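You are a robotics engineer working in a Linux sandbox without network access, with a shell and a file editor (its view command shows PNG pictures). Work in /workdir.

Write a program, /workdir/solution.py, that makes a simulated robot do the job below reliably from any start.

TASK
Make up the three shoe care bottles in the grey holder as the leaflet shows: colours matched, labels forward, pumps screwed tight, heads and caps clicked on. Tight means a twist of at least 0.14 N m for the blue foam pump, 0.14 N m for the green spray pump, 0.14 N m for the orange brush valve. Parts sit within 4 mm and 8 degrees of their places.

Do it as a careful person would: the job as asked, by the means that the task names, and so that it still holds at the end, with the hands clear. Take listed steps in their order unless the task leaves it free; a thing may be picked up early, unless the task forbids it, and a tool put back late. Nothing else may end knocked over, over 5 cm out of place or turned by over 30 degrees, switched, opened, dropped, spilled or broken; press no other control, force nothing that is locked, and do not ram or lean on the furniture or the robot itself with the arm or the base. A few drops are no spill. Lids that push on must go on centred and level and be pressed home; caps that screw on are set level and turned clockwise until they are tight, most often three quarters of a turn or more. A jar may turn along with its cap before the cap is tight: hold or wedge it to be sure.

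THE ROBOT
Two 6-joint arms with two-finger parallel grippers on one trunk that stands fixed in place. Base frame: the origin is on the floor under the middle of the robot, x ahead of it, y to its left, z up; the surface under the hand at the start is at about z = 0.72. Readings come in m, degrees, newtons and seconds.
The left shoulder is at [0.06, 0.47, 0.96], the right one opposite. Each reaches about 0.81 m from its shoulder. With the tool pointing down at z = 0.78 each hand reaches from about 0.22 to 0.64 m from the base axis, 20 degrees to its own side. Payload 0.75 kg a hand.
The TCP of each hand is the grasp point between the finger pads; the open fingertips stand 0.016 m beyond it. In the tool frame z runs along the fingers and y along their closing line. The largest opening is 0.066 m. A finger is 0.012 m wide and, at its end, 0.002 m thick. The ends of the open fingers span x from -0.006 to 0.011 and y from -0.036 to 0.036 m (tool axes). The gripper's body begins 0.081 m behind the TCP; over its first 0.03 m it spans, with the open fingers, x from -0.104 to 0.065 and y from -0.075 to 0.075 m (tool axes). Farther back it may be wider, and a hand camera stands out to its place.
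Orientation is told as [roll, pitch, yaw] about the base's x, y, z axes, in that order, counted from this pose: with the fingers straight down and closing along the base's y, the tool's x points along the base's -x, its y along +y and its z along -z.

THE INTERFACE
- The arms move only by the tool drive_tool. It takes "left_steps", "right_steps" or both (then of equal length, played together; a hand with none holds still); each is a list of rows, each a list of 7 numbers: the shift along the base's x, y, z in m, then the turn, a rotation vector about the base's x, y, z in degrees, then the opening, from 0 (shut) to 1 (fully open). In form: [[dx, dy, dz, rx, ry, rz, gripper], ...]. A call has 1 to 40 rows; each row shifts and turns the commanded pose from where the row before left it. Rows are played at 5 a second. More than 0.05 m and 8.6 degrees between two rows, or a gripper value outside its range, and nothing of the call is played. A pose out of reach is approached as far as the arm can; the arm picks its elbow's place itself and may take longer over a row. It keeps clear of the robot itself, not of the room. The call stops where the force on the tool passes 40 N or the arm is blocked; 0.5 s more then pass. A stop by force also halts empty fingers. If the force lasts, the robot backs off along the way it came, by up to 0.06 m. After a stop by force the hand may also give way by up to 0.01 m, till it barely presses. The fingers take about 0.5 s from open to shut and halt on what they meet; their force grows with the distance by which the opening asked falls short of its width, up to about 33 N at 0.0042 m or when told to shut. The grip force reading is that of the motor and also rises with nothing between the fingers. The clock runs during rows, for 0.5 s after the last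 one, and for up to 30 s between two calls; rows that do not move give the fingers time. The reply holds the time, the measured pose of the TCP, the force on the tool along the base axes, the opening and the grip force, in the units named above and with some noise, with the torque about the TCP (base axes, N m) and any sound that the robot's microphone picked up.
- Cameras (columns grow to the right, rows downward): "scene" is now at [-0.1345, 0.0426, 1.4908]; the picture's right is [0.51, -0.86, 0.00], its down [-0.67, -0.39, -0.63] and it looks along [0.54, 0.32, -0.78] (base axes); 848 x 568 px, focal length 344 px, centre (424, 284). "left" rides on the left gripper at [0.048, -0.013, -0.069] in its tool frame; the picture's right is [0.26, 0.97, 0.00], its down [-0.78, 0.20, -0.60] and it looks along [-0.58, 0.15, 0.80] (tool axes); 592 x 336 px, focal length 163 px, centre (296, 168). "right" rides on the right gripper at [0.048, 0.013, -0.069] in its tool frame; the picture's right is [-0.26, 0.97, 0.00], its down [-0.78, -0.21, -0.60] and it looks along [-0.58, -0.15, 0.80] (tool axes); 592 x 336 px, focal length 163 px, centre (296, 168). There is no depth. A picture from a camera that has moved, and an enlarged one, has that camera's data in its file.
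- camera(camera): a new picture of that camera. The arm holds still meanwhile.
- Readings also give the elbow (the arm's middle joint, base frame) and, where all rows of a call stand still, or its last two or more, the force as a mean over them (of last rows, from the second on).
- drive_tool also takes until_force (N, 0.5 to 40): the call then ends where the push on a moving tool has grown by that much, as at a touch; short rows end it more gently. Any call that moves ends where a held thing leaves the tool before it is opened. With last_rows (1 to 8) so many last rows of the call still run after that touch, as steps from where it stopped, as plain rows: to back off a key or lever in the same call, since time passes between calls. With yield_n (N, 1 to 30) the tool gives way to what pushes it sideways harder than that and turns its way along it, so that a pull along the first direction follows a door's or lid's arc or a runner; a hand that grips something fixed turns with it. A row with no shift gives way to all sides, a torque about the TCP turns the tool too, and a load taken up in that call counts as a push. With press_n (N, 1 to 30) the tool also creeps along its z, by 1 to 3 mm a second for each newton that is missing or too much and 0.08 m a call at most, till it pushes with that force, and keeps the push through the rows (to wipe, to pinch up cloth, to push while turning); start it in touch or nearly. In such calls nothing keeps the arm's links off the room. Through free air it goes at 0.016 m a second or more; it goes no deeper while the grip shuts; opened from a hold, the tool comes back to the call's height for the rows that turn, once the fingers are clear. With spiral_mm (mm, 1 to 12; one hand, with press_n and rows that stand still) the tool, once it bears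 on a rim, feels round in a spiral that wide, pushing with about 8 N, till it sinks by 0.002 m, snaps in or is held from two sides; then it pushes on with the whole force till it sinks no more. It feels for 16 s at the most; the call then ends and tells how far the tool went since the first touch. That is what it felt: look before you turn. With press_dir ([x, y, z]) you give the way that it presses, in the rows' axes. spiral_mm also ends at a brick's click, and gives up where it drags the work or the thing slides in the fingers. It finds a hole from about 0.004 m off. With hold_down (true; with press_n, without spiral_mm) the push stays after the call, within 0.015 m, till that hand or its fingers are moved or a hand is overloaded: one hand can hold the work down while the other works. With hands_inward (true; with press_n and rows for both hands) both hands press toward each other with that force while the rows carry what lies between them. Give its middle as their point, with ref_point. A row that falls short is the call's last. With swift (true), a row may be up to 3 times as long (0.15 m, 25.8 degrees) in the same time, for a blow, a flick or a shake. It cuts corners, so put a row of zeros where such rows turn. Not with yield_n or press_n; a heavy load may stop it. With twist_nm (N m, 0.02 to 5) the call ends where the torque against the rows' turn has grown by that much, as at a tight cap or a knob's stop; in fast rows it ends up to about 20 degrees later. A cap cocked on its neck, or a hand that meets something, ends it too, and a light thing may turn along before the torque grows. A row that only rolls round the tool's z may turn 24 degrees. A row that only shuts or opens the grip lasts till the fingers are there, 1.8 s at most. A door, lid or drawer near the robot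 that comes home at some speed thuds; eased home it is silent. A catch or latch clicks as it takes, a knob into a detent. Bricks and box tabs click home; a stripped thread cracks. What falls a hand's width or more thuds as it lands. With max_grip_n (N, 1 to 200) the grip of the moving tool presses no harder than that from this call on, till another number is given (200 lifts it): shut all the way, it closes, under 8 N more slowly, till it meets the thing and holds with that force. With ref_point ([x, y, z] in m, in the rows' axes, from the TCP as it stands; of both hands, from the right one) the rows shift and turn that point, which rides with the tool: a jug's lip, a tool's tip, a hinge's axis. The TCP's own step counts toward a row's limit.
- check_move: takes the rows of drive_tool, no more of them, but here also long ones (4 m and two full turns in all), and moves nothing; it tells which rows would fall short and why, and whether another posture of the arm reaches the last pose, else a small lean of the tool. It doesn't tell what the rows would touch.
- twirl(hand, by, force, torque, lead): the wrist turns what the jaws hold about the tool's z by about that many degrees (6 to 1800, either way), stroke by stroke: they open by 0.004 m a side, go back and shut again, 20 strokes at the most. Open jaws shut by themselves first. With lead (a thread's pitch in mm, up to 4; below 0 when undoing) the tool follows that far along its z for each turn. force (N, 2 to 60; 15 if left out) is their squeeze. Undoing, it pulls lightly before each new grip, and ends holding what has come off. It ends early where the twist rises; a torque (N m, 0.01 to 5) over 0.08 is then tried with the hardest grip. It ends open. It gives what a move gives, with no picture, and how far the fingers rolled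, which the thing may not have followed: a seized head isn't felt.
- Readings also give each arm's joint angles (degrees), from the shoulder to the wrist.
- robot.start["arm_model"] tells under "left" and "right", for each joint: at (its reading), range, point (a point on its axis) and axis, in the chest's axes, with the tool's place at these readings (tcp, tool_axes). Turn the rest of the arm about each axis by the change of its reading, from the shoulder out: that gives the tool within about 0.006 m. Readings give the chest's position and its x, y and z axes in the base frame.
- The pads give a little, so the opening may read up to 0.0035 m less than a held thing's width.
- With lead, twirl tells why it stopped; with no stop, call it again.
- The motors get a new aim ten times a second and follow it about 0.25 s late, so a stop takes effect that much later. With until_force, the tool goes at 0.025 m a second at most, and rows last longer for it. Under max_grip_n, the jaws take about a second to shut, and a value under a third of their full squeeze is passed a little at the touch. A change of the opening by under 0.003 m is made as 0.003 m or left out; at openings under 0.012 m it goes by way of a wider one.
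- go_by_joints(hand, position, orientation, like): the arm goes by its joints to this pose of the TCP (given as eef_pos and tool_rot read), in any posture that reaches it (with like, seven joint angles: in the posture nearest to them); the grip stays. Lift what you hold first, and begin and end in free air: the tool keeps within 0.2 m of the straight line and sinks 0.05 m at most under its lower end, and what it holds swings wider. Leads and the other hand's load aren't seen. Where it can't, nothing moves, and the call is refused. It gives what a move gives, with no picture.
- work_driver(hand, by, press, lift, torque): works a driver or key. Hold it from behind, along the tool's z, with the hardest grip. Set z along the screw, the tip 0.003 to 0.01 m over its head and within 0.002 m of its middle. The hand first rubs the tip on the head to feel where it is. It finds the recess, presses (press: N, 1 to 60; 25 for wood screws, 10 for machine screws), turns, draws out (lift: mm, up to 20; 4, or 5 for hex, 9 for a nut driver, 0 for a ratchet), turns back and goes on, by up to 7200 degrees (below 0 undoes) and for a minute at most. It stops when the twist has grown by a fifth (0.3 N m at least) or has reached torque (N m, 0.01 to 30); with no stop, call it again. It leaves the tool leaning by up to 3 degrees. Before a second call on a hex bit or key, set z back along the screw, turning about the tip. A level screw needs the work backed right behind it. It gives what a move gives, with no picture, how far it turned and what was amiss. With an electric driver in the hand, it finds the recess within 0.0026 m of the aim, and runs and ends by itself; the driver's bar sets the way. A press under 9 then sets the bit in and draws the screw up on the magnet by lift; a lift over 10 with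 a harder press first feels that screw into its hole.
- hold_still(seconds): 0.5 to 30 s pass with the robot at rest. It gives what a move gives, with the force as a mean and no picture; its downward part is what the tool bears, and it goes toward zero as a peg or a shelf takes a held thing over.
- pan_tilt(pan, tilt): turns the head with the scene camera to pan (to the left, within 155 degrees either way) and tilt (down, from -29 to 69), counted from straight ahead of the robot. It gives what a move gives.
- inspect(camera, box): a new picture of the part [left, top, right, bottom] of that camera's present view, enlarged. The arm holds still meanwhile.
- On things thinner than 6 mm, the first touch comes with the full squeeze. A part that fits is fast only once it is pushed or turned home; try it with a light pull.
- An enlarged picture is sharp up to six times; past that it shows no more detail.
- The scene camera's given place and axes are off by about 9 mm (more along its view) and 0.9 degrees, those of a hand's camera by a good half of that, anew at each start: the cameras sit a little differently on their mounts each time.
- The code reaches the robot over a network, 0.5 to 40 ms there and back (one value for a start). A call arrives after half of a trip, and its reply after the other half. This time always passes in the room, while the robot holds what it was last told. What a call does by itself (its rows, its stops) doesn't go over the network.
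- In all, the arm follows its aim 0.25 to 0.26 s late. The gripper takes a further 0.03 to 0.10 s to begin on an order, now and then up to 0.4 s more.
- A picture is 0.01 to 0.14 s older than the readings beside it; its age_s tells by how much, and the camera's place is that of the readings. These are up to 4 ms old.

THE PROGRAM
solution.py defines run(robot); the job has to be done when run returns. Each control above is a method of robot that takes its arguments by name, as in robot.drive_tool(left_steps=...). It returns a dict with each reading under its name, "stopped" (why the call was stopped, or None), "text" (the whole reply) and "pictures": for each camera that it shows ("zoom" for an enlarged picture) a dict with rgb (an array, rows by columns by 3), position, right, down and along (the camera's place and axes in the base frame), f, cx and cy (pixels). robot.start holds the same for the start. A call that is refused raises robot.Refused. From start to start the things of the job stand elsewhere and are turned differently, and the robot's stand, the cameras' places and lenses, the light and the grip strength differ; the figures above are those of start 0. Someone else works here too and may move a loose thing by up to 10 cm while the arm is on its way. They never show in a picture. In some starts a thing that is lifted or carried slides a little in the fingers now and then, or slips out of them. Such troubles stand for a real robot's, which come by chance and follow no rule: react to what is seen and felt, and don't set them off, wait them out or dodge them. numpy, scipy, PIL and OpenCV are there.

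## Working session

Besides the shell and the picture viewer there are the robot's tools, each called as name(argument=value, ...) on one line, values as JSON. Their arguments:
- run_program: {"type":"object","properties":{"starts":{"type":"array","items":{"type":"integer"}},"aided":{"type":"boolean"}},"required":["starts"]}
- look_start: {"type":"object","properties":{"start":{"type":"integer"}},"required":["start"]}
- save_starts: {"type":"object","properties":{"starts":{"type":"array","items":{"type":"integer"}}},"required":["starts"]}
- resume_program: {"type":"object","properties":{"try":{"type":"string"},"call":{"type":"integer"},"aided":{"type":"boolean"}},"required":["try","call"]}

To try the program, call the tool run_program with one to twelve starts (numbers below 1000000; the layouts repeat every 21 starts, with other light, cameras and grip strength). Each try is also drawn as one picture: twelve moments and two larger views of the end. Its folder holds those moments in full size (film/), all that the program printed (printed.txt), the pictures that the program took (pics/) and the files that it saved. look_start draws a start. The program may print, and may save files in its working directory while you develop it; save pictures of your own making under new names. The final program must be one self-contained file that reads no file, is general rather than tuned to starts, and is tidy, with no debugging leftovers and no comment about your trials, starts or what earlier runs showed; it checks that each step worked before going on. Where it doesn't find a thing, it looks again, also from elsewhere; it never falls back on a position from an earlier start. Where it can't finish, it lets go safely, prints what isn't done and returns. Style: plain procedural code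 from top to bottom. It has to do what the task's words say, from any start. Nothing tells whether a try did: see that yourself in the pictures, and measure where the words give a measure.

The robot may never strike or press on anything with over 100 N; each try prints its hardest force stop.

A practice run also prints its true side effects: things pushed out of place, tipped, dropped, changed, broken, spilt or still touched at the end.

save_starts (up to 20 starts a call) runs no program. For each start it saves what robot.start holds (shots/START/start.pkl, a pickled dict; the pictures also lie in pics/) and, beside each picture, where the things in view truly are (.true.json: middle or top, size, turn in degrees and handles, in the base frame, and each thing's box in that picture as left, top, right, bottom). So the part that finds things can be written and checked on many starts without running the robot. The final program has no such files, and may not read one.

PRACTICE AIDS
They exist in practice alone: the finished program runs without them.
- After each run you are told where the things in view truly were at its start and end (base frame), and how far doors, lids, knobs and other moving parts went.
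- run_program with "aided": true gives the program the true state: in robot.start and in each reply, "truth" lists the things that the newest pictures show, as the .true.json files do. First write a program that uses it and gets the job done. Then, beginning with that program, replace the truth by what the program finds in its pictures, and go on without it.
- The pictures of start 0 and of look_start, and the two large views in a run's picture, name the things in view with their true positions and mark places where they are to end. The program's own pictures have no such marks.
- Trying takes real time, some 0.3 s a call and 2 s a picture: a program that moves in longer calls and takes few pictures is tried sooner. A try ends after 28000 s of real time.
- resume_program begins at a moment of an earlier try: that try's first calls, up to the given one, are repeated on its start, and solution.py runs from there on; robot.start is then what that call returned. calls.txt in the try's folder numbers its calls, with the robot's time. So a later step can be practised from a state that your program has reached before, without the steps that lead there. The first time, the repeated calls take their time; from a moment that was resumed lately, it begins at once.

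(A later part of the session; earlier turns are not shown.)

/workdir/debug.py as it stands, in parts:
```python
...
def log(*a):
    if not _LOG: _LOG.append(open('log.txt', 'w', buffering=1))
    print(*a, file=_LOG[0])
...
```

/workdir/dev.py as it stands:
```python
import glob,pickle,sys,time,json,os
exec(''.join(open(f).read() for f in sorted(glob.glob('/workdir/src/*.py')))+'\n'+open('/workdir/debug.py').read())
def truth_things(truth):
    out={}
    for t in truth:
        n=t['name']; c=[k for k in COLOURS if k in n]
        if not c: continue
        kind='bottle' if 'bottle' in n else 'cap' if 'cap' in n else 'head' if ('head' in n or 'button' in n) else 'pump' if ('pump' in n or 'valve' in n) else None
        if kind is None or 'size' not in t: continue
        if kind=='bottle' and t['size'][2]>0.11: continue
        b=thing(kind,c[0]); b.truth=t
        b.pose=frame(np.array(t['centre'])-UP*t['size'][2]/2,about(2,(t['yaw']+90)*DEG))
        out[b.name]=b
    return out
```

```bash
cd /workdir && grep -n "PLAN\|TROUBLE\|PINCH\|in hand\|room\|ENDS\|at grip\|SEATED" runs/028_start27/log.txt | cut -c1-200 | head -120
```

```text
57:PINCH green pump 5.8 None
58:PLAN green pump right cost 3.8 relay pinch w 4.4 lean 20 21 t 98.8
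67:room 7.2 6.1 opening 24.9
71:room 7.2 4.9 opening 24.9
80:at grip [0.7 -0.1 -0 -0.5 -0.5 0.4]
85:in hand [-0.9 -2.6 1 1.5 -1.6 -2.7] 0.9034653465346535 404.0
114:PINCH orange pump 5.6 None
115:PLAN orange pump left cost 3.8 relay pinch w 26.0 lean 42 4 t 202.5
119:room 7.3 7.3 opening 46.5
124:room 7.3 8.1 opening 46.5
139:at grip [-0.5 -0.7 0.3 -0 0 0.1]
144:in hand [0.9 1 -1.8 3.3 0 0.3] 0.6308724832214765 149.0
170:PLAN blue bottle left cost 0.4 final  w 42.0 lean 10 10 t 278.6
174:room 20.0 20.0 opening 62.5
178:room 20.0 20.0 opening 62.5
187:at grip [-0.1 -0.5 -0.9 0.1 0.1 0.1]
192:in hand [-0.6 0.2 -1.2 -0.1 0.2 0.1] 0.8837209302325582 215.0
260:SEATED blue bottle True 0.9 0.35 0.2 0.43
268:PLAN green bottle left cost 1.1 final  w 42.0 lean 30 30 t 371.1
272:room 18.7 19.0 opening 62.5
276:room 18.7 19.2 opening 62.5
289:at grip [0.6 0.6 0.2 0 -0.3 -0.2]
294:in hand [-1.8 -0.3 0.3 0.3 -0.1 -0.1] 0.9576719576719577 189.0
345:SEATED green bottle True 0.96 0.88 -0.0 0.38
354:PLAN orange bottle left cost 3.2 relay  w 42.0 lean 0 0 t 451.5
358:room 20.0 20.0 opening 62.5
362:room 20.0 20.0 opening 62.5
371:at grip [-0.2 -0.2 0.3 -0.2 -0.2 -0.3]
376:in hand [-0.4 -0.6 -0.9 0.4 -0 -0.1] 0.9321266968325792 221.0
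405:PLAN orange bottle right cost 0.6 final  w 42.0 lean 30 30 t 518.6
409:room 20.0 20.0 opening 62.5
413:room 20.0 20.0 opening 62.5
420:at grip [-0.4 0.2 -0.5 -0.2 -0.1 0]
425:in hand [-0.4 0 -0.3 -0.2 -0.5 0.1] 0.9081632653061225 98.0
652:SEATED orange bottle True 0.99 0.89 0.1 0.39
662:PLAN blue pump right cost 3.8 final  w 35.2 lean 42 50 t 706.7
666:room 3.1 3.4 opening 42.2
670:room 3.1 3.5 opening 42.2
677:at grip [0.7 -0.6 -0 -0.1 -0.1 -0.1]
682:in hand [-1.5 -0.2 0.6 -0.1 0.9 0.1] 0.5423728813559322 177.0
715:SEATED blue pump True 0.87 0.07 5.2 0.17
803:PLAN green pump right cost 1.2 final  w 35.2 lean 20 70 t 903.3
807:room 14.2 14.2 opening 55.7
811:room 14.2 14.2 opening 55.7
818:at grip [-0.4 -0.7 0.6 0 -0.1 -0.2]
824:in hand [-1.3 -0.3 0.8 0.1 -1.1 -0.2] 0.6533864541832669 237.0
860:SEATED green pump True 0.76 0.28 5.2 0.46
976:PLAN orange pump left cost 1.3 final  w 35.2 lean 30 60 t 1128.5
980:room 14.0 14.0 opening 55.7
984:room 14.0 14.0 opening 55.7
993:at grip [0.3 0.9 -0.2 0.5 -0.3 -0.7]
998:in hand [0.3 -0.3 -0 -0 -1.6 0] 0.7529411764705882 340.0
1044:SEATED orange pump True 0.9 0.36 5.6 0.21
1141:PINCH blue head 4.8 None
1142:PLAN blue head right cost 4.8 relay pinch w 20.6 lean 25 25 t 1337.2
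1148:TROUBLE the green cap is not where it was
1157:ENDS blue head 1.0 [-0 -0 1]
1158:ENDS green cap 2.0 [0 0 1]
1160:PLAN green head right cost 5.7 relay  w 20.6 lean 0 0 t 1365.6
1164:room 4.8 4.8 opening 33.6
1168:room 4.8 4.6 opening 33.6
1173:at grip [0.5 -0.1 0.9 -0.1 0.1 0.2]
1178:in hand [-1.6 -0.2 2 -0.1 -0.9 0.2] 1.0 33.0
1208:PLAN green head right cost 1.5 final  w 20.6 lean 40 40 t 1440.2
1212:room 5.3 5.3 opening 41.1
1216:room 5.3 5.3 opening 41.1
1223:at grip [0.2 0.4 0.1 0.3 0.2 -0.4]
1228:in hand [0.1 -0 0.3 -0.2 0.9 -0.2] 0.971830985915493 71.0
1270:SEATED green head True 1.0 0.14 0.4 0.11
1280:PLAN orange head right cost 1.1 final  w 20.6 lean 20 20 t 1516.7
1284:room 6.0 6.0 opening 38.1
1288:room 6.0 6.0 opening 38.1
1297:at grip [0.5 -0.5 -0.3 -0.1 -0.1 0.3]
1302:in hand [-1.4 -0.3 -0.1 -0 -0.2 0] 0.9761904761904762 42.0
1359:SEATED orange head True 0.96 0.26 0.2 0.1
1369:PINCH blue head 3.2 2.8
1370:PLAN blue head right cost 4.8 relay pinch w 20.6 lean 24 24 t 1605.5
1375:room 4.9 4.9 opening 41.1
1379:room 4.9 4.6 opening 41.1
1386:at grip [0.3 0.9 1.2 -0 -0 0.2]
1391:in hand [0.3 -1.7 1.6 5 -0 2.5] 0.6428571428571429 28.0
1420:PLAN blue head right cost 2.2 final  w 20.6 lean 50 50 t 1679.9
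1424:room 5.2 5.2 opening 41.1
1428:room 5.2 5.2 opening 41.1
1437:at grip [-0.5 0.4 -0.5 -0.8 0.3 0.8]
1442:in hand [-0.9 -0.6 0.2 0.5 -0.6 0.3] 0.875 72.0
1445:TROUBLE the blue head slipped out of the fingers
1456:ENDS blue head 1.0 [0 -0 1]
1466:room 9.6 -1.1 opening 41.1
1467:TROUBLE there is less room round the blue head than it seemed
1485:ENDS blue head 0.0 [-0.16 0.02 0.99]
1487:PINCH blue head 2.5 2.3
1488:PLAN blue head left cost 5.8 relay pinch w 20.6 lean 78 15 t 1775.8
1496:room 3.1 2.2 opening 41.1
1500:room 3.1 2.2 opening 41.1
1505:at grip [0 0.9 -0.6 0.2 -0.1 -0.3]
1510:TROUBLE the fingers missed the blue head
1528:ENDS blue head 0.0 [-0.15 0.01 0.99]
1530:PINCH blue head 2.0 2.3
1531:PLAN blue head left cost 5.7 relay pinch w 20.6 lean 71 21 t 1839.5
1539:room 3.0 3.0 opening 41.1
1543:room 3.0 2.9 opening 41.1
1550:at grip [0.6 1 -0.2 0.1 0.2 0.2]
1555:TROUBLE the fingers missed the blue head
1573:ENDS blue head 0.0 [-0.15 0.01 0.99]
1575:PINCH blue head 2.0 2.0
1576:PLAN blue head left cost 3.3 relay pinch w 20.6 lean 8 5 t 1905.4
1584:room 2.4 2.4 opening 41.1
1588:room 2.4 2.3 opening 41.1
1597:at grip [0.6 0.1 0.5 -0.2 -0 -0.1]
1602:TROUBLE the fingers missed the blue head
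1620:ENDS blue head 0.0 [-0.15 0.01 0.99]
1622:PINCH blue head 1.8 1.9
1623:PLAN blue head left cost 5.7 relay pinch w 20.6 lean 83 18 t 1966.3
1631:room 3.6 3.6 opening 41.1
1635:room 3.6 3.7 opening 41.1
1640:at grip [-1 -0.6 -1 -0.1 0.3 0.1]
1645:TROUBLE the fingers missed the blue head
1663:ENDS blue head 0.0 [-0.15 0.01 0.99]
1665:PINCH blue head 2.1 2.0
```

View /workdir/runs/028_start28/pics/006_scene.png

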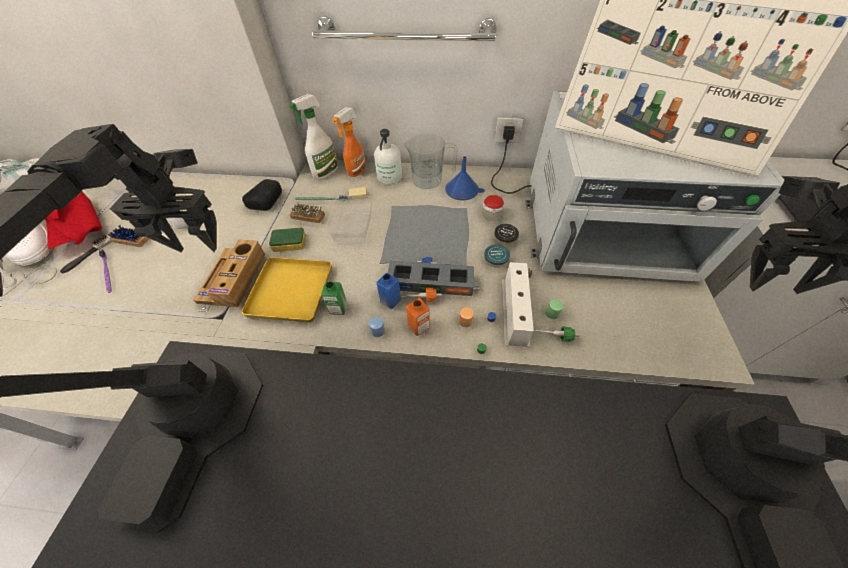

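```bash
cd /workdir && sed -n 1420,1490p runs/028_start27/log.txt | cut -c1-330; grep -n "" runs/028_start27/calls.txt | sed -n 1,1p; ls runs/028_start27
```

```text
PLAN blue head right cost 2.2 final  w 20.6 lean 50 50 t 1679.9
  #931 1689.0 r 33 [470.1 -482.1 781.1] w40.9 g 0.1 F [-0.8 0.3 -1.3] T [0 -0.03 0.01]  
      err [0.01 -0.07 0.05 0.1 -0.18 -0.1] way [-1 1 -1 1 -1 -1] [0.5 -0.2 0.2]
FIT 162 r[-0.7 -0.4 -0.4 -0 0.1 -0.4] s[0 -0 -0 -0 -0 0] oB:4/4 oP:6/7 bH:90/115 oH:2/2 gC:111/111
room 5.2 5.2 opening 41.1
  #934 1691.8 r  9 [480.8 -451.2 754.1] w40.9 g 0.0 F [-0.1 0.2 -0.5] T [-0.06 -0.04 0]  
      err [-0.02 0.22 -0.55 0.1 0.15 -0.24] way [1 1 -1 1 -1 -1] [2.6 -0.7 0.4]
FIT 163 r[-0.2 0 0.6 -0.1 0 -0.1] s[-0 -0 -0 0 -0 0] oB:1/1 oP:7/7 bH:101/128 oH:3/3 gC:108/108
room 5.2 5.2 opening 41.1
  #937 1693.5 r  4 [478.2 -449.9 754.5] w40.9 g 0.1 F [0.3 0.2 0.4] T [0.01 0.04 -0.02]  
      err [0.06 -0.15 0.13 0.13 0.04 0.08] way [0 1 0 -1 1 0] [-0 0.7 1]
    settled True 1 0.8
  #938 1695.7 r  8 [484.9 -433.9 740.3] w40.9 g 0.0 F [-1.1 0.5 -0.3] T [0 -0.03 -0.04]  
      err [0.14 -0.13 -0.32 -0.22 -0.16 0.5] way [1 1 -1 1 -1 -1] [2.1 -0.1 1.1]
  #939 1697.0 r  4 [482.3 -433.4 738.7] w40.9 g 0.0 F [0.4 -1.1 -1.4] T [0 0.02 0.04]  
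      err [0.09 0.04 -0.08 -0.38 0.02 0.36] way [1 0 0 -1 0 0] [-0.7 0.4 -0.6]
    settled True 1 0.9
at grip [-0.5 0.4 -0.5 -0.8 0.3 0.8]
  #940 1698.6 r  4 [483.4 -433.8 739.3] w19.8 g 32.6 F [0.9 0.2 0.6] T [0.05 0 0] {'max_grip_n': 200} 
  #941 1700.9 r  9 [484.7 -434.2 780.1] w19.8 g 33.2 F [0.9 -0.2 -1.3] T [0.02 0.04 0.03]  
      err [0.01 -0.08 -0.11 0.04 -0.12 0.26] way [-1 -1 1 -1 1 1] [1.3 -0.4 0.8]
FIT 164 r[0.2 -0.1 0.5 -0 0.1 0.1] s[-0 -0 -0.1 0 -0 -0] bH:63/72 gC:93/94 bH[0.8 0.5 0.6 -0.3 0 -0]
in hand [-0.9 -0.6 0.2 0.5 -0.6 0.3] 0.875 72.0
  #944 1711.3 r 92 [278.4 -499.3 1035.5] w19.8 g 33.2 F [-1.2 0.1 -0.8] T [0.02 0.03 0.06]  
  #945 1713.9 r 92 [413.8 -417.8 1061.3] w0.0 g 19.1 F [-2.6 0 -0.4] T [0.03 0.09 0.01]  stopped in row 11 (right hand): the held thing left the tool; the commanded pose is now the measured one heard: thud
TROUBLE the blue head slipped out of the fingers
  #946 1720.4 r 29 [268.2 -501.5 1032.2] w0.0 g 19.3 F [0.6 -0.4 -0.1] T [-0.04 -0.02 -0.05]   heard: thud
      err [0.09 0.32 0.05 0.05 0.04 -0.01] way [-1 1 1 1 -1 -1] [0.1 0.5 -1.5]
FIT 165 s[0.1 0 0.1 -0 0 -0] Ho:662/773 R:311/311 bB:51/51 gB:35/35 oB:38/39 bP:108/108 gP:18/18 oP:19/19 gH:39/39 oH:14/14 bC:90/90 gC:140/140 oC:70/70
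front label blue bottle 37.0 24.0
front label green bottle 38.0 31.0
front label orange bottle 40.0 35.0
  #953 1731.2 l 50 [465.2 108.6 1023.4] w65.8 g 0.0 F [-2.5 3 -1.2] T [0.01 0.01 0]  
  #954 1733.8 l 50 [490.7 75.4 908.3] w65.8 g 0.0 F [-2.1 2 -1.3] T [-0.02 -0.07 0.01]  
      err [-0.16 -0.18 0.33 0.09 0.14 -0.05] way [-1 1 -1 1 -1 -1] [-2 0.1 -0.1]
FIT 166 l[0.1 0.4 -0.3 -0.1 0 0.1]  Ho:105/111 R:14/14 bB:95/95 gB:68/68 oB:25/25 bP:45/62 gP:16/26 oP:24/29 gH:3/3 oH:10/10 bC:89/99 oC:86/86
ENDS blue head 1.0 [0 -0 1]
CHECKPOINT 956 stock
  #957 1740.7 l 28 [491 117.7 929.7] w40.7 g 0.0 F [1.8 -1.3 -0.4] T [0.02 0.06 -0.07]  
      err [-0.02 0 0.08 -0.18 -0.4 0.5] way [1 -1 1 -1 -1 -1] [0.4 -1.2 -0]
watch 1297 [2.2 64 6 0.25] [2.12 66 18 0.28] own -20
  #958 1748.0 r 31 [437.1 -39.4 897.2] w66.0 g 0.0 F [2 1.3 -0.7] T [0.01 0.04 0.05]  
      err [-0.06 -0.06 0.02 0.11 -0.21 0.09] way [1 1 -1 1 -1 -1] [1.1 -0.6 0.2]
FIT 167 r[0.1 -0.2 0.2 -0.1 0.1 0.3]  Ho:78/81 bB:8/15 gB:17/21 oB:13/17 bP:22/30 gP:26/34 oP:37/37 bH:0/24 gH:18/23 oH:22/23
FIT 168 l[0.1 -0.2 -0.1 0.1 -0.1 -0] r[-0.2 -0 0.2 0 -0.1 0] s[0 -0.1 -0 0 -0 -0] Ho:178/229 R:42/43 bB:54/54 gB:53/55 oB:23/27 bP:105/113 gP:55/55 oP:7/7 bH:5/145 gH:100/100 oH:5/5 bC:28/28
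  refit blue head -137 0.02 [0 0 0 0 0 0] -62 0.20 [-6.5 2.4 -9.6 1.8 2.6 0] -1 0.94 [-0.4 -4.9 -23.5 -0.9 -9.4 -0.1]
room 9.6 -1.1 opening 41.1
TROUBLE there is less room round the blue head than it seemed
  #963 1755.9 l 29 [272.1 510.8 1032.1] w40.7 g 0.1 F [0.9 0.1 0] T [0 -0.02 0]  
      err [0.01 -0.2 0.13 -0.03 -0.13 0.11] way [1 -1 1 1 1 1] [-0.3 -0.1 0.1]
  #964 1762.6 r 31 [267.4 -502.6 1033.6] w66.0 g 0.1 F [0.6 -0.1 1.4] T [0.05 0.03 0]  
      err [-0.09 -0.11 0.16 -0.09 -0.16 0.02] way [-1 -1 1 -1 1 1] [-0.3 -0.6 -0.4]
FIT 169 s[0.1 0.1 0 0 0 -0] Ho:670/771 R:311/311 bB:50/51 gB:35/35 oB:39/39 bP:98/98 gP:18/18 oP:19/19 bH:8/8 gH:39/39 oH:14/14 bC:90/90 gC:140/140 oC:70/70
front label blue bottle 37.0 26.0
front label green bottle 38.0 32.0
front label orange bottle 40.0 36.0
  #971 1769.4 l 22 [427.2 168.2 946.4] w65.8 g 0.1 F [0 0.6 -1] T [0.01 -0.05 0.02]  
      err [-0.03 0.09 -0.03 0.33 0.25 0.04] way [-1 1 -1 -1 -1 -1] [-0.5 0.7 -1.1]
FIT 170 l[-0.4 0.3 -0.6 0 -0 -0.1]  Ho:169/215 R:57/57 bB:47/51 gB:40/41 oB:27/30 bP:94/94 gP:19/20 oP:11/12 bH:8/15 oH:4/4 bC:42/42 gC:28/28
  #974 1772.5 l  9 [382.3 122 898] w65.8 g 0.0 F [1.2 -2 0.3] T [0.03 0 0.03]  
      err [-0.05 0.1 -0.22 0.13 -0.02 -0.36] way [-1 1 1 1 -1 1] [0.8 -0.8 0.3]
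FIT 171 l[-0.3 -0.3 0.3 0 0 0.1]  Ho:117/120 R:11/11 bB:43/44 gB:48/48 oB:19/19 bP:107/109 gP:53/54 oP:8/9 bH:11/16 gH:66/66 oH:4/4 bC:31/31 oC:64/64
  #977 1775.8 l 10 [510.8 105.9 902.8] w65.8 g 0.0 F [-0.1 0.2 -0.5] T [-0.02 -0.01 0.01]  
      err [-0.06 -0.21 0.46 -0.11 -0.24 -0.23] way [1 1 -1 -1 -1 1] [-1.6 0.4 -0.5]
FIT 172 l[-0.1 0.4 -0.5 -0.1 -0.1 -0.1]  Ho:53/74 R:69/69 bB:32/34 gB:42/48 oB:14/18 bP:119/120 gP:52/54 oP:42/43 bH:6/10 gH:57/62 oH:15/16 gC:19/19
ENDS blue head 0.0 [-0.16 0.02 0.99]
CHECKPOINT 979 stock
PINCH blue head 2.5 2.3
PLAN blue head left cost 5.8 relay pinch w 20.6 lean 78 15 t 1775.8
  #980 1792.7 l 24 [502.3 165 884.3] w40.7 g 0.0 F [0.3 -0.2 0.4] T [0 0.02 0.04]  
      err [0.01 0.04 -0.25 0.22 0.08 -0.25] way [1 1 1 -1 1 1] [0.4 -0.3 0.7]
1:1 7.1 s drive_tool
calls.txt
cp1007.pkl
cp1035.pkl
cp1067.pkl
cp1097.pkl
cp1130.pkl
cp119.pkl
cp138.pkl
cp182.pkl
cp202.pkl
cp235.pkl
cp275.pkl
cp290.pkl
cp33.pkl
cp441.pkl
cp456.pkl
cp485.pkl
cp533.pkl
cp552.pkl
cp583.pkl
cp645.pkl
cp663.pkl
cp692.pkl
cp745.pkl
cp757.pkl
cp793.pkl
cp80.pkl
cp811.pkl
cp840.pkl
cp859.pkl
cp896.pkl
cp930.pkl
cp956.pkl
cp979.pkl
ends.pkl
film
film.png
fit001.jpg
fit002.jpg
fit003.jpg
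fit004.jpg
fit005.jpg
fit006.jpg
fit007.jpg
fit008.jpg
fit009.jpg
fit010.jpg
fit011.jpg
fit012.jpg
fit013.jpg
fit014.jpg
fit015.jpg
fit016.jpg
fit017.jpg
fit018.jpg
fit019.jpg
fit020.jpg
fit021.jpg
fit022.jpg
fit023.jpg
fit024.jpg
fit025.jpg
fit026.jpg
fit027.jpg
fit028.jpg
fit029.jpg
fit030.jpg
fit031.jpg
fit032.jpg
fit033.jpg
fit034.jpg
fit035.jpg
fit036.jpg
fit037.jpg
fit038.jpg
fit039.jpg
fit040.jpg
fit041.jpg
fit042.jpg
fit043.jpg
fit044.jpg
fit045.jpg
fit046.jpg
fit047.jpg
fit048.jpg
fit049.jpg
fit050.jpg
fit051.jpg
fit052.jpg
fit053.jpg
fit054.jpg
fit055.jpg
fit056.jpg
fit057.jpg
fit058.jpg
fit059.jpg
fit060.jpg
fit061.jpg
fit062.jpg
fit063.jpg
fit064.jpg
fit065.jpg
fit066.jpg
fit067.jpg
fit068.jpg
fit069.jpg
fit070.jpg
fit071.jpg
fit072.jpg
fit073.jpg
fit074.jpg
fit075.jpg
fit076.jpg
fit077.jpg
fit078.jpg
fit079.jpg
fit080.jpg
fit081.jpg
fit082.jpg
fit083.jpg
fit084.jpg
fit085.jpg
fit086.jpg
fit087.jpg
fit088.jpg
fit089.jpg
fit090.jpg
fit091.jpg
fit092.jpg
fit093.jpg
fit094.jpg
fit095.jpg
fit096.jpg
fit097.jpg
fit098.jpg
fit099.jpg
fit100.jpg
fit101.jpg
fit102.jpg
fit103.jpg
fit104.jpg
fit105.jpg
fit106.jpg
fit107.jpg
fit108.jpg
fit109.jpg
fit110.jpg
fit111.jpg
fit112.jpg
fit113.jpg
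fit114.jpg
fit115.jpg
fit116.jpg
fit117.jpg
fit118.jpg
fit119.jpg
fit120.jpg
fit121.jpg
fit122.jpg
fit123.jpg
fit124.jpg
fit125.jpg
fit126.jpg
fit127.jpg
fit128.jpg
fit129.jpg
fit130.jpg
fit131.jpg
fit132.jpg
fit133.jpg
fit134.jpg
fit135.jpg
fit136.jpg
fit137.jpg
fit138.jpg
fit139.jpg
fit140.jpg
fit141.jpg
fit142.jpg
fit143.jpg
fit144.jpg
fit145.jpg
fit146.jpg
fit147.jpg
fit148.jpg
fit149.jpg
fit150.jpg
fit151.jpg
fit152.jpg
fit153.jpg
fit154.jpg
fit155.jpg
fit156.jpg
fit157.jpg
fit158.jpg
fit159.jpg
fit160.jpg
fit161.jpg
fit162.jpg
fit163.jpg
fit164.jpg
fit165.jpg
fit166.jpg
fit167.jpg
fit168.jpg
fit169.jpg
fit170.jpg
fit171.jpg
fit172.jpg
fit173.jpg
fit174.jpg
fit175.jpg
fit176.jpg
fit177.jpg
fit178.jpg
fit179.jpg
fit180.jpg
fit181.jpg
fit182.jpg
fit183.jpg
fit184.jpg
fit185.jpg
fit186.jpg
fit187.jpg
fit188.jpg
fit189.jpg
fit190.jpg
fit191.jpg
fit192.jpg
fit193.jpg
fit194.jpg
fit195.jpg
fit196.jpg
fit197.jpg
fit198.jpg
fit199.jpg
fit200.jpg
fit201.jpg
fit202.jpg
fit203.jpg
fit204.jpg
fit205.jpg
fit206.jpg
fit207.jpg
fit208.jpg
fit209.jpg
fit210.jpg
log.txt
moves.pkl
pics
printed.txt
solution.py
```

```bash
cd /workdir && grep -c "slipped" runs/02[568]*/log.txt | grep -v ":0"; grep -h "heard" runs/02[568]*/log.txt | sed 's/.*heard/heard/' | sort | uniq -c; python3 - <<'EOF'
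import glob,re,numpy as np,collections
rows=[]
for f in sorted(glob.glob('runs/028*/log.txt')+glob.glob('runs/026*/log.txt')):
    L=open(f).read().splitlines(); name=None
    for i,l in enumerate(L):
        if l.startswith('PLAN'): name=' '.join(l.split()[1:4])+(' final' if 'final' in l else ' relay')
        if l.startswith('in hand'):
            for m in L[i+1:i+4]:
                g=re.match(r'\s+#\d+\s+([\d.]+) ([lr])\s+(\d+) ',m)
                if g: rows.append((int(g.group(3)),f.split('/')[1],name)); break
n=np.array([r[0] for r in rows]); print(len(n),np.percentile(n,[10,25,50,75,90,95,99]))
for r in sorted(rows)[::-1][:25]: print(r)
EOF
```

```text
runs/026_start13/log.txt:1
runs/026_start22/log.txt:1
runs/028_start27/log.txt:1
    137 heard: snap
      6 heard: thud
      1 heard: thud, thud, thud
360 [19.9  25.   35.   43.   59.   68.05 82.23]
(93, '026_start18', 'green cap right final')
(92, '028_start27', 'blue head right final')
(86, '028_start25', 'orange pump right relay')
(84, '026_start21', 'blue head right relay')
(81, '028_start30', 'blue head right final')
(81, '026_start17', 'green pump right relay')
(79, '026_start22', 'blue pump right final')
(77, '028_start32', 'blue pump right final')
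(74, '028_start29', 'blue cap left final')
(73, '026_start22', 'orange pump right relay')
(73, '026_start19', 'orange pump right relay')
(72, '028_start27', 'green head right relay')
(71, '026_start11', 'green pump right final')
(70, '028_start31', 'blue head right relay')
(69, '028_start24', 'orange pump right relay')
(69, '028_start24', 'orange pump right final')
(69, '028_start20', 'blue head right final')
(69, '026_start13', 'green head right final')
(68, '026_start15', 'orange pump right final')
(67, '028_start30', 'blue head right relay')
(67, '028_start29', 'green cap right final')
(67, '026_start22', 'green pump left relay')
(65, '028_start27', 'green head right final')
(64, '026_start16', 'orange pump right final')
(63, '026_start19', 'blue pump right final')
```

```bash
cd /workdir && cat t9.py; cat t20.py; grep -n -B3 -A6 "slipped" runs/026_start13/log.txt | cut -c1-260
```

```text
from dev import *
LY=pickle.load(open('/workdir/layouts.pkl','rb'))
start=pickle.load(open('/workdir/shots/0/start.pkl','rb'))
def make(s):
    H,ps=LY[s]
    cell=make_cell(Record(start=start,Refused=Exception))
    cell.holder.pose=frame(H); cell.rack.pose=frame(H+(-.073,-.225,0)); cell.bench=bench(cell.holder)+[cell.deck]
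    for p in cell.parts: p.pose=ps[p.name].copy()
    for a in cell.arms: a.q=rest_joints(a); place_hand(a)
    return cell
def lean_of(T): return round(np.arccos(-T[2,2])/DEG)
if __name__=='__main__':
  import dev; dev._LOG.append(sys.stdout)
  for s in map(int,sys.argv[1:]):
    cell=make(s); t=time.time(); out=[]; tmax=0
    for n in range(40):
        if all(p.fitted for p in cell.parts): break
        t1=time.time()
        e,plan=next_move(cell)
        if not plan: out.append('TROUBLE '+e.name); break
        tmax=max(tmax,time.time()-t1); p=plan.part
        out.append('%s%s%s:%s%d/%d%s(%.1f)'%(short(p),'' if plan.final else '~','' if plan.lift is None else 'P',plan.arm.name[0],lean_of(p.pose@plan.hold),lean_of(plan.tool),'' if p.kind!='pump' or plan.width>.03 else 'w%d'%(plan.width*1000),plan.cost))
        p.pose=plan.pose; p.fitted=plan.final
    print(s,len(out),' '.join(out),'%.0fs max %.0f'%(time.time()-t,tmax),flush=True)
exec(open('dev.py').read())
import pickle, re
def moves(run):
    out=[]
    with open(f'runs/{run}/moves.pkl','rb') as f:
        while True:
            try: out.append(pickle.load(f))
            except EOFError: break
    return out
if __name__=='__main__':
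  for s in range(10):
    seen=set()
    for n,k,r in moves(f'025_start{s}'):
        if 'out of reach' in r['text']:
            l=[x for x in r['text'].splitlines() if 'out of reach' in x][0]
            name='left' if l.strip().startswith('left') else 'right'
            key=(name,tuple(np.round(np.array(r[name+'_eef_pos'])*100)))
            if key in seen: continue
            seen.add(key)
            print(s,n,name,len(k[name+'_steps']),r[name+'_eef_pos'],r[name+'_tool_rot'],r[name+'_joint angles'],re.sub('.*can: ','',l)[:110])
1057-in hand [2.7 3.5 0.4 -8.5 0.8 12.2] 0.5961538461538461 52.0
1058-TRUTH lifted gH[-0.4 -1.1 -1] true[-31 -320 48] yaw36.0 tilt4 mine tilt14.6
1059-  #725 1162.0 r 37 [453.1 -338.5 871.5] w0.0 g 25.9 F [-1.9 -0.1 1.2] T [-0.03 0.05 -0.03]  stopped in row 13 (right hand): the held thing left the tool; the commanded pose is now the measured one heard: thud
1060:TROUBLE the green head slipped out of the fingers
1061-  #726 1170.4 r 39 [291 -489.1 1029.9] w0.0 g 25.7 F [-0.4 -0.3 -0.5] T [0.01 0 0.02]  
1062-      err [-0.11 0.3 0.15 -0.06 0.05 0.49] way [-1 1 -1 -1 -1 1] [-0.5 -0.6 -1.9]
1063-FIT 122 s[0 -0 0 -0 0 0] Ho:642/753 R:303/315 bB:50/52 gB:48/49 oB:38/38 bP:26/27 gP:66/66 oP:69/71 bH:37/46 oH:52/52 bC:96/96 gC:70/70 oC:140/140
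1064-front label blue bottle 29.0 26.0
1065-front label green bottle 35.0 22.0
1066-front label orange bottle 40.0 25.0
```

```bash
cd /workdir && grep -n -B8 -A3 "slipped" runs/026_start22/log.txt | cut -c1-260; grep -n "thud" runs/02[568]*/log.txt | cut -c1-250; python3 - <<'EOF'
import glob,re
for f in sorted(glob.glob('runs/028*/log.txt')+glob.glob('runs/026*/log.txt')):
    L=open(f).read().splitlines(); out=[]
    for i,l in enumerate(L):
        if l.startswith('  refit'):
            sh=re.findall(r'(-?\d+) (\d\.\d\d) \[([^\]]*)\]',l)
            b=max(sh,key=lambda s:int(s[0])); v=[float(x) for x in b[2].split()]
            if max(map(abs,v[:3]))>3.5 and float(b[1])>.5: out.append((i+1,' '.join(l.split()[1:3]),b[1],b[2]))
    print(f.split('/')[1],out[:8])
EOF
```

```text
263-at grip [-0 -0.2 -0.3 -0.2 0.1 -0.2]
264-  #182  338.7 l  4 [313.6 157.1 787.6] w41.4 g 33.1 F [-0.4 0.3 -0.5] T [0.01 -0.01 -0.03] {'max_grip_n': 200} 
265-  #183  341.0 l  9 [312.5 158.1 826.7] w41.4 g 32.0 F [-0.1 -0.8 -1.8] T [0.03 0.02 0]  
266-      err [0.04 0.03 0.2 -0.07 0.05 0.06] way [-1 -1 -1 1 1 -1] [-1.1 0.9 -1]
267-FIT 38 l[0.3 -0.1 -0 0.1 0 -0.1] s[-0.1 -0.1 -0 -0 -0 0] Ho:283/301 bB:113/114 gB:205/232 oB:173/178 gP:155/227 gB[0.2 0.9 -0 -0 0.3 0.2]
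268-in hand [1 -0.2 -1 0.2 0.1 -0.3] 0.8836206896551724 232.0
269-TRUTH lifted gB[0.8 0.6 -0.7]y-0 true[-142 170 90] yaw166.0 tilt0 mine tilt0.8
270-  #187  345.0 l 48 [362.5 92.9 913.3] w0.0 g 17.3 F [-2 2 -0.2] T [0.02 0 -0.06]  stopped in row 15 (left hand): the held thing left the tool; the commanded pose is now the measured one heard: thud
271:TROUBLE the green bottle slipped out of the fingers
272-  #188  353.4 l 39 [267.9 510.6 1026.4] w0.0 g 16.7 F [-0.5 0.9 -1.2] T [-0.05 -0.05 -0.05]  
273-      err [0.42 0.2 0.72 -0.1 -0.2 0.23] way [1 1 1 1 -1 -1] [-2.1 1 -4.5]
274-FIT 39 s[0.1 0.1 -0.2 0 -0 0] Ho:970/1018 R:354/354 bB:213/213 oB:348/400 bP:470/489 gP:159/227 oP:194/232 bH:117/133 gH:140/140 oH:95/95 bC:70/70 gC:271/271 oC:70/70 bB[0.8 0.1 0.1 -0 0.1 -0.5]
runs/025_start1/log.txt:136:  #71  171.8 l  4 [214 259.5 858.2] w24.8 g 0.0 F [0 0 0.9] T [0.01 0.07 0]   heard: thud
runs/025_start2/log.txt:116:  #60  166.8 l  4 [241.1 274.9 836.5] w22.4 g 0.0 F [0.6 -1.1 0.5] T [0.05 0.01 0.04]   heard: thud, thud, thud
runs/025_start3/log.txt:1522:  #1037 1649.6 r 39 [433.6 -368.9 770.2] w19.9 g 33.3 F [-0.7 -0.1 -0.9] T [-0.01 0.02 -0.02]   heard: thud
runs/026_start13/log.txt:1059:  #725 1162.0 r 37 [453.1 -338.5 871.5] w0.0 g 25.9 F [-1.9 -0.1 1.2] T [-0.03 0.05 -0.03]  stopped in row 13 (right hand): the held thing left the tool; the commanded pose is now the measured one heard: thud
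runs/026_start22/log.txt:270:  #187  345.0 l 48 [362.5 92.9 913.3] w0.0 g 17.3 F [-2 2 -0.2] T [0.02 0 -0.06]  stopped in row 15 (left hand): the held thing left the tool; the commanded pose is now the measured one heard: thud
runs/028_start27/log.txt:1444:  #945 1713.9 r 92 [413.8 -417.8 1061.3] w0.0 g 19.1 F [-2.6 0 -0.4] T [0.03 0.09 0.01]  stopped in row 11 (right hand): the held thing left the tool; the commanded pose is now the measured one heard: thud
runs/028_start27/log.txt:1446:  #946 1720.4 r 29 [268.2 -501.5 1032.2] w0.0 g 19.3 F [0.6 -0.4 -0.1] T [-0.04 -0.02 -0.05]   heard: thud
026_start10 [(229, 'blue pump', '0.97', '0.8 5.2 -1.8 -0.3 -2.3 5.8'), (387, 'blue pump', '0.52', '-1.1 4.3 0 -0 0 12.2'), (389, 'blue pump', '0.71', '2 -5.9 -0 -0 0 -5.9'), (394, 'orange pump', '0.75', '-2.6 13.6 0.1 0 -0 4')]
026_start11 [(41, 'orange pump', '1.00', '1.5 4.7 -0.9 -0.4 -0.3 0.2'), (56, 'orange pump', '0.97', '-4.5 -4.3 3.4 1.1 0.3 1.2'), (67, 'orange pump', '0.90', '7.7 -0.7 -9.8 -1.7 -1.9 1.9')]
026_start12 [(160, 'blue cap', '0.53', '-1.9 5.4 -0.1 0.1 -0.1 -0'), (208, 'blue cap', '1.00', '3.1 -5.1 -0.1 0 -0 0')]
026_start13 []
026_start14 [(40, 'blue pump', '0.79', '2.1 9 -4.2 -4.6 -0.5 -13.9'), (47, 'blue pump', '0.73', '15.6 -10.1 -8.3 -4.5 -4.6 -9.2'), (48, 'green pump', '0.90', '-0.5 1.3 4.7 4.2 2.8 -6.9'), (54, 'blue pump', '1.00', '0.1 -2.3 -3.6 -1.8 -8.7 26.8'), (55, 'green pump', '0.92', '-4 -0.8 1.5 -5.1 -2.8 5.3'), (157, 'green bottle', '0.99', '5 1.9 -8.4 -0.8 0.9 0.3')]
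026_start15 [(60, 'blue bottle', '0.56', '-8.1 1.6 0 0 0 23.6'), (107, 'blue bottle', '1.00', '4.1 -1 0 -0 0 66.1')]
026_start16 []
026_start17 [(41, 'blue bottle', '0.87', '-27 -20.1 0 -0 0 0.1'), (59, 'blue bottle', '0.94', '26.9 20.5 0.1 -0 -0 -1')]
026_start18 []
026_start19 [(387, 'green pump', '0.64', '-0.4 -4.8 -0.1 -0 -0 0.1')]
026_start21 [(40, 'blue pump', '0.89', '-3.1 -14 3.1 -1.7 0.4 -3.3'), (52, 'blue pump', '1.00', '-4.3 10.4 5.9 3.4 -1.5 4.4'), (63, 'blue pump', '0.99', '-7.5 -4.3 9.1 -0.2 0.1 -0.4')]
026_start22 [(365, 'orange bottle', '0.99', '-0.3 -0.5 -32.3 -0.5 0.2 -0.7')]
028_start20 [(63, 'green pump', '0.85', '-3.9 -0.2 5.4 -31.1 4.2 -13')]
028_start23 [(85, 'blue pump', '0.83', '-5.3 -3 3.5 -5.9 6.9 -1.8'), (540, 'green bottle', '0.51', '-11.8 8.9 -0 0 -0 -2'), (576, 'green bottle', '0.96', '11 -9.6 -0 0 -0 2'), (952, 'orange pump', '0.67', '0.1 0.1 4.7 -0 0.1 0'), (960, 'orange pump', '1.00', '-3.6 -0.4 -1.1 0.4 -1.3 0'), (1082, 'blue cap', '0.63', '-9.4 7.6 0 -0 -0 -0'), (1087, 'green pump', '0.69', '-8.6 8.5 -0 0 0 0.5'), (1096, 'blue cap', '1.00', '9.8 -7 -0 -0 0 0')]
028_start24 []
028_start25 [(57, 'blue pump', '0.93', '2.7 -3.4 -6.8 -1.5 -15.9 2.4'), (442, 'blue pump', '0.79', '3.4 -3.3 11 -0.7 2.1 -6.4')]
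028_start26 [(46, 'orange pump', '0.82', '3.7 0.8 -6.2 0.3 4.1 -6.8')]
028_start27 [(1465, 'blue head', '0.94', '-0.4 -4.9 -23.5 -0.9 -9.4 -0.1')]
028_start28 []
028_start29 []
028_start30 []
028_start31 []
028_start32 []
028_start33 []
```

```bash
cd /workdir && cat t30.py; python3 t30.py 028 2>&1 | tail -40; grep -n "line up\|lowered\|PLAN\|TROUBLE\|SEATED" runs/028_start27/log.txt | sed -n '/orange bottle right/,/SEATED/p' | cut -c1-150
```

```text
import re,sys,glob,collections
past={'bottle':{26:29.5,-3:2},'pump':{68:73,2:8.5},'head':{3:10.6},'cap':{13:17,-1:6.5}}
st=collections.defaultdict(list); lu=collections.defaultdict(int); 
for f in sorted(glob.glob(f'runs/{sys.argv[1]}_start*/log.txt')):
    kind=None
    for l in open(f):
        w=l.split()
        if l.startswith('PLAN'): kind=w[2]; col=w[1]
        if l.startswith('line up'): lu[kind]+=1
        if l.startswith('lowered'):
            if 'start13' in f and kind=='head' and col=='green' and sys.argv[1]=='026': continue
            d=int(w[1]); st[kind,d].append((float(w[2]),float(w[3]),float(w[4]),w[5],f.split('/')[1][4:],col))
for k,v in st.items():
    bad=[x for x in v if x[1]>past[k[0]][k[1]] or x[3]!='True']
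    print(k,len(v),'bad',len(bad),bad); print('    above',sorted(x[1] for x in v if x not in bad)); print('    beside',sorted(round(x[0],1) for x in v if x not in bad)[-6:])
print(dict(lu))
('bottle', 26) 50 bad 15 [(1.59, 30.5, 0.02, 'True', 'start20', 'green'), (1.67, 30.6, 0.22, 'True', 'start20', 'green'), (1.45, 30.2, 0.15, 'True', 'start20', 'green'), (1.61, 30.5, 0.32, 'True', 'start20', 'green'), (2.24, 30.9, 0.44, 'True', 'start20', 'orange'), (2.2, 30.9, 0.53, 'True', 'start20', 'orange'), (1.11, 30.1, 0.5, 'True', 'start20', 'orange'), (1.53, 30.8, 0.5, 'True', 'start20', 'orange'), (3.48, 32.0, 0.53, 'True', 'start23', 'green'), (0.81, 29.6, 0.15, 'True', 'start27', 'orange'), (1.66, 30.5, 0.37, 'True', 'start29', 'orange'), (0.45, 30.3, 1.11, 'True', 'start31', 'blue'), (1.58, 31.1, 0.26, 'True', 'start31', 'green'), (1.96, 30.6, 0.06, 'True', 'start33', 'blue'), (1.11, 30.0, 0.4, 'True', 'start33', 'blue')]
    above [22.0, 22.9, 23.5, 23.9, 23.9, 24.1, 24.1, 24.3, 24.9, 24.9, 24.9, 25.0, 25.1, 25.2, 25.3, 25.3, 25.4, 25.5, 25.6, 25.9, 26.0, 26.0, 26.0, 26.1, 26.3, 26.4, 26.7, 27.0, 27.0, 27.2, 27.4, 27.5, 27.7, 28.4, 29.3]
    beside [1.3, 1.3, 1.3, 1.4, 1.4, 1.8]
('bottle', -3) 35 bad 2 [(0.97, 0.3, 0.26, 'False', 'start23', 'green'), (0.98, 0.2, 0.21, 'False', 'start23', 'green')]
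    above [-0.2, -0.1, 0.0, -0.0, 0.0, -0.0, 0.0, 0.1, 0.1, 0.1, 0.1, 0.2, 0.3, 0.3, 0.3, 0.3, 0.3, 0.3, 0.3, 0.3, 0.3, 0.3, 0.3, 0.4, 0.4, 0.4, 0.5, 0.5, 0.5, 0.5, 0.6, 0.6, 0.6]
    beside [1.1, 1.1, 1.1, 1.2, 1.4, 1.9]
('pump', 68) 35 bad 0 []
    above [65.1, 65.1, 65.6, 65.7, 65.8, 66.2, 66.9, 67.0, 67.1, 67.2, 67.3, 67.4, 67.7, 67.8, 67.8, 68.1, 68.1, 68.2, 68.3, 68.4, 68.4, 68.6, 68.6, 68.6, 68.6, 68.7, 68.9, 68.9, 69.1, 69.2, 69.2, 69.2, 69.3, 69.5, 70.0]
    beside [2.0, 2.1, 2.2, 2.4, 2.5, 3.6]
('pump', 2) 35 bad 3 [(1.64, 11.8, 0.8, 'True', 'start20', 'blue'), (3.83, 13.0, 0.82, 'True', 'start33', 'blue'), (3.61, 13.1, 0.78, 'True', 'start33', 'blue')]
    above [5.1, 5.2, 5.3, 5.3, 5.3, 5.3, 5.4, 5.4, 5.4, 5.4, 5.4, 5.4, 5.4, 5.4, 5.4, 5.4, 5.5, 5.5, 5.5, 5.5, 5.6, 5.6, 5.6, 5.6, 5.6, 5.7, 5.7, 5.7, 5.9, 6.0, 6.1, 6.7]
    beside [0.7, 0.7, 0.7, 1.4, 1.6, 2.3]
('head', 3) 32 bad 3 [(2.33, 11.7, 1.18, 'True', 'start20', 'green'), (2.45, 12.0, 0.8, 'True', 'start20', 'green'), (4.13, 11.6, 1.34, 'True', 'start31', 'orange')]
    above [6.7, 7.1, 7.1, 7.4, 7.4, 7.4, 7.5, 7.6, 7.6, 7.8, 7.9, 7.9, 8.0, 8.1, 8.6, 8.8, 8.8, 8.9, 8.9, 9.0, 9.0, 9.0, 9.0, 9.0, 9.1, 9.3, 9.4, 9.6, 9.9]
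    beside [1.2, 1.3, 1.5, 1.9, 2.6, 3.6]
('cap', 13) 32 bad 0 []
    above [9.2, 9.7, 11.2, 11.4, 11.7, 12.0, 12.4, 12.5, 12.5, 12.6, 12.7, 12.7, 12.8, 12.8, 12.8, 13.0, 13.2, 13.2, 13.2, 13.2, 13.3, 13.3, 13.4, 13.4, 13.4, 13.6, 13.6, 13.8, 13.9, 14.5, 14.6, 14.7]
    beside [2.1, 2.3, 2.7, 3.0, 3.4, 3.4]
('cap', -1) 32 bad 5 [(4.34, 7.4, 0.75, 'True', 'start33', 'blue'), (4.4, 6.9, 1.45, 'True', 'start33', 'orange'), (2.49, 7.0, 1.14, 'True', 'start33', 'orange'), (3.22, 6.9, 0.18, 'True', 'start33', 'orange'), (3.62, 7.9, 1.04, 'True', 'start33', 'orange')]
    above [0.6, 0.6, 0.8, 0.9, 1.0, 1.0, 1.1, 1.2, 1.2, 1.2, 1.3, 1.3, 1.4, 1.4, 1.4, 1.4, 1.4, 1.6, 1.6, 1.7, 2.0, 2.5, 5.2, 5.9, 6.2, 6.2, 6.3]
    beside [1.1, 1.1, 1.7, 1.9, 2.3, 3.9]
{'bottle': 115, 'pump': 102, 'head': 74, 'cap': 99}
405:PLAN orange bottle right cost 0.6 final  w 42.0 lean 30 30 t 518.6
452:line up 1.62 36.1 0.75 True
463:line up 1.18 36.6 0.72 True
478:line up 0.77 37.3 0.69 True
482:lowered 26 0.81 29.6 0.15 True
500:line up 0.81 38.8 0.17 True
507:line up 1.33 37.7 0.27 True
522:line up 1.69 36.5 0.21 True
545:line up 1.61 37.9 0.17 True
560:line up 1.62 38.3 0.18 True
583:line up 1.87 38.1 0.21 True
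603:line up 1.5 36.5 0.21 True
610:line up 0.96 37.0 0.69 True
633:line up 1.3 37.3 0.24 True
638:line up 1.0 37.3 0.44 True
642:lowered 26 1.44 26.3 0.17 True
646:lowered -3 0.51 0.6 0.6 True
652:SEATED orange bottle True 0.99 0.89 0.1 0.39
```

```bash
cd /workdir && grep -n "line up\|lowered\|PLAN\|TROUBLE\|SEATED" runs/028_start20/log.txt | head -150 | cut -c1-120 | awk '{printf "%s | ", $0; if ($0 ~ /PLAN|SEATED|TROUBLE/) print ""}' | sed 's/line up/LU/g; s/ True//g; s/[0-9]*://g' | head -40
```

```text
PLAN green pump right cost 11.9 relay  w 4.4 lean 12 10 t 81.7 | 
TROUBLE there is less room round the green pump than it seemed | 
PLAN green pump right cost 5.1 relay pinch w 4.4 lean 9 5 t 124.0 | 
PLAN blue bottle left cost 0.2 final  w 42.0 lean 10 10 t 226.6 | 
LU 0.53 37.4 0.38 | lowered 26 0.8 24.9 0.18 | lowered -3 1.03 0.3 0.26 | SEATED blue bottle 0.99 1.25 0.1 0.33 | 
PLAN green bottle right cost 0.6 final  w 42.0 lean 20 20 t 288.3 | 
LU 0.73 37.8 0.26 | LU 0.53 37.0 0.43 | lowered 26 1.59 30.5 0.02 | LU 0.55 37.0 0.16 | lowered 26 1.67 30.6 0.22 | LU 0.8 35.7 0.24 | LU 0.81 38.1 0.13 | LU 0.73 36.4 0.4 | lowered 26 1.45 30.2 0.15 | LU 1.25 37.7 0.09 | LU 0.76 38.1 0.07 | lowered 26 1.61 30.5 0.32 | TROUBLE the green bottle would not go home | 
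PLAN orange bottle right cost 0.8 final  w 42.0 lean 40 40 t 459.7 | 
LU 1.2 35.9 0.56 | LU 0.87 37.7 0.8 | LU 0.71 36.7 0.71 | lowered 26 2.24 30.9 0.44 | LU 0.15 37.2 0.32 | lowered 26 2.2 30.9 0.53 | LU 1.23 36.2 0.18 | LU 1.17 38.3 0.43 | LU 1.16 37.8 0.4 | LU 0.78 37.9 0.58 | lowered 26 1.11 30.1 0.5 | LU 0.59 36.4 0.16 | lowered 26 1.53 30.8 0.5 | TROUBLE the orange bottle would not go home | 
PLAN green bottle right cost 0.6 final  w 42.0 lean 20 20 t 638.9 | 
LU 0.33 38.0 0.64 | lowered 26 0.84 25.1 0.15 | lowered -3 0.63 0.3 0.17 | SEATED green bottle 0.99 0.51 0.4 0.09 | 
PLAN orange bottle right cost 0.9 final  w 42.0 lean 40 40 t 707.9 | 
LU 0.4 37.3 0.09 | lowered 26 0.78 25.9 0.12 | lowered -3 0.84 0.5 0.34 | SEATED orange bottle 0.99 0.92 0.4 0.31 | 
PLAN blue pump right cost 2.1 final  w 35.2 lean 33 60 t 774.8 | 
LU 1.18 83.0 0.16 | lowered 68 0.65 68.3 0.11 | LU 0.72 16.2 0.38 | lowered 2 1.64 11.8 0.8 | LU 0.29 84.0 0.1 | lowered 68 1.27 68.9 0.21 | LU 0.5 16.1 0.22 | lowered 2 0.22 5.4 0.29 | SEATED blue pump 0.89 0.16 5.2 0.33 | 
PLAN orange pump right cost 3.2 final  w 35.2 lean 31 80 t 1006.8 | 
LU 1.32 85.5 0.22 | lowered 68 0.56 68.4 0.41 | LU 0.7 17.4 0.88 | lowered 2 0.24 5.4 0.4 | SEATED orange pump 0.84 0.11 5.3 0.15 | 
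PLAN green pump right cost 1.4 final  w 35.2 lean 25 70 t 1209.0 | 
LU 0.42 84.7 0.24 | lowered 68 1.32 69.3 0.38 | LU 0.37 16.5 0.43 | lowered 2 0.45 5.7 0.27 | SEATED green pump 0.9 0.19 5.6 0.28 | 
PLAN blue head right cost 3.4 relay pinch w 20.6 lean 17 3 t 1435.3 | 
TROUBLE the blue head is not where it was | 
PLAN green head right cost 1.0 final  w 20.6 lean 20 20 t 1460.5 | 
LU 0.82 15.1 0.33 | LU 1.03 14.3 0.37 | LU 0.8 14.5 0.46 | lowered 3 2.33 11.7 1.18 | LU 0.62 14.7 0.06 | lowered 3 2.45 12.0 0.8 | LU 1.05 14.2 0.05 | LU 0.02 16.5 0.4 | lowered 3 0.08 7.9 0.64 | SEATED green head 1.0 0.2 0.6 0.18 | 
PLAN orange head right cost 1.0 final  w 20.6 lean 10 10 t 1575.8 | 
LU 0.62 15.2 0.34 | lowered 3 1.06 7.1 0.59 | SEATED orange head 0.96 0.15 0.7 0.08 | 
PLAN blue head right cost 1.3 final  w 20.6 lean 30 30 t 1646.8 | 
LU 0.35 13.6 0.66 | lowered 3 0.13 8.9 0.07 | SEATED blue head 0.87 0.1 0.6 0.62 | 
PLAN blue cap left cost 0.3 final  w 34.4 lean 20 20 t 1731.7 | 
LU 0.85 36.5 0.25 | lowered 13 1.89 13.3 0.88 | LU 0.21 10.7 0.74 | lowered -1 0.95 1.2 0.4 | SEATED blue cap 1.0 0.05 -0.2 0.38 | 
PLAN green cap right cost 0.3 final  w 34.4 lean 20 20 t 1797.8 | 
LU 1.39 38.0 0.33 | lowered 13 2.01 13.6 0.3 | LU 1.23 12.2 0.18 | LU 0.59 12.1 0.33 | lowered -1 0.77 1.4 0.52 | SEATED green cap 1.0 0.2 0.4 0.53 | 
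PLAN orange cap right cost 0.2 final  w 34.4 lean 10 10 t 1877.4 | 
LU 1.25 36.7 0.29 | lowered 13 1.12 12.7 0.32 | LU 0.9 11.5 0.7 | LU 0.89 12.3 0.71 | lowered -1 1.15 5.2 0.66 | SEATED orange cap 0.99 0.1 -0.1 0.05 | 
```

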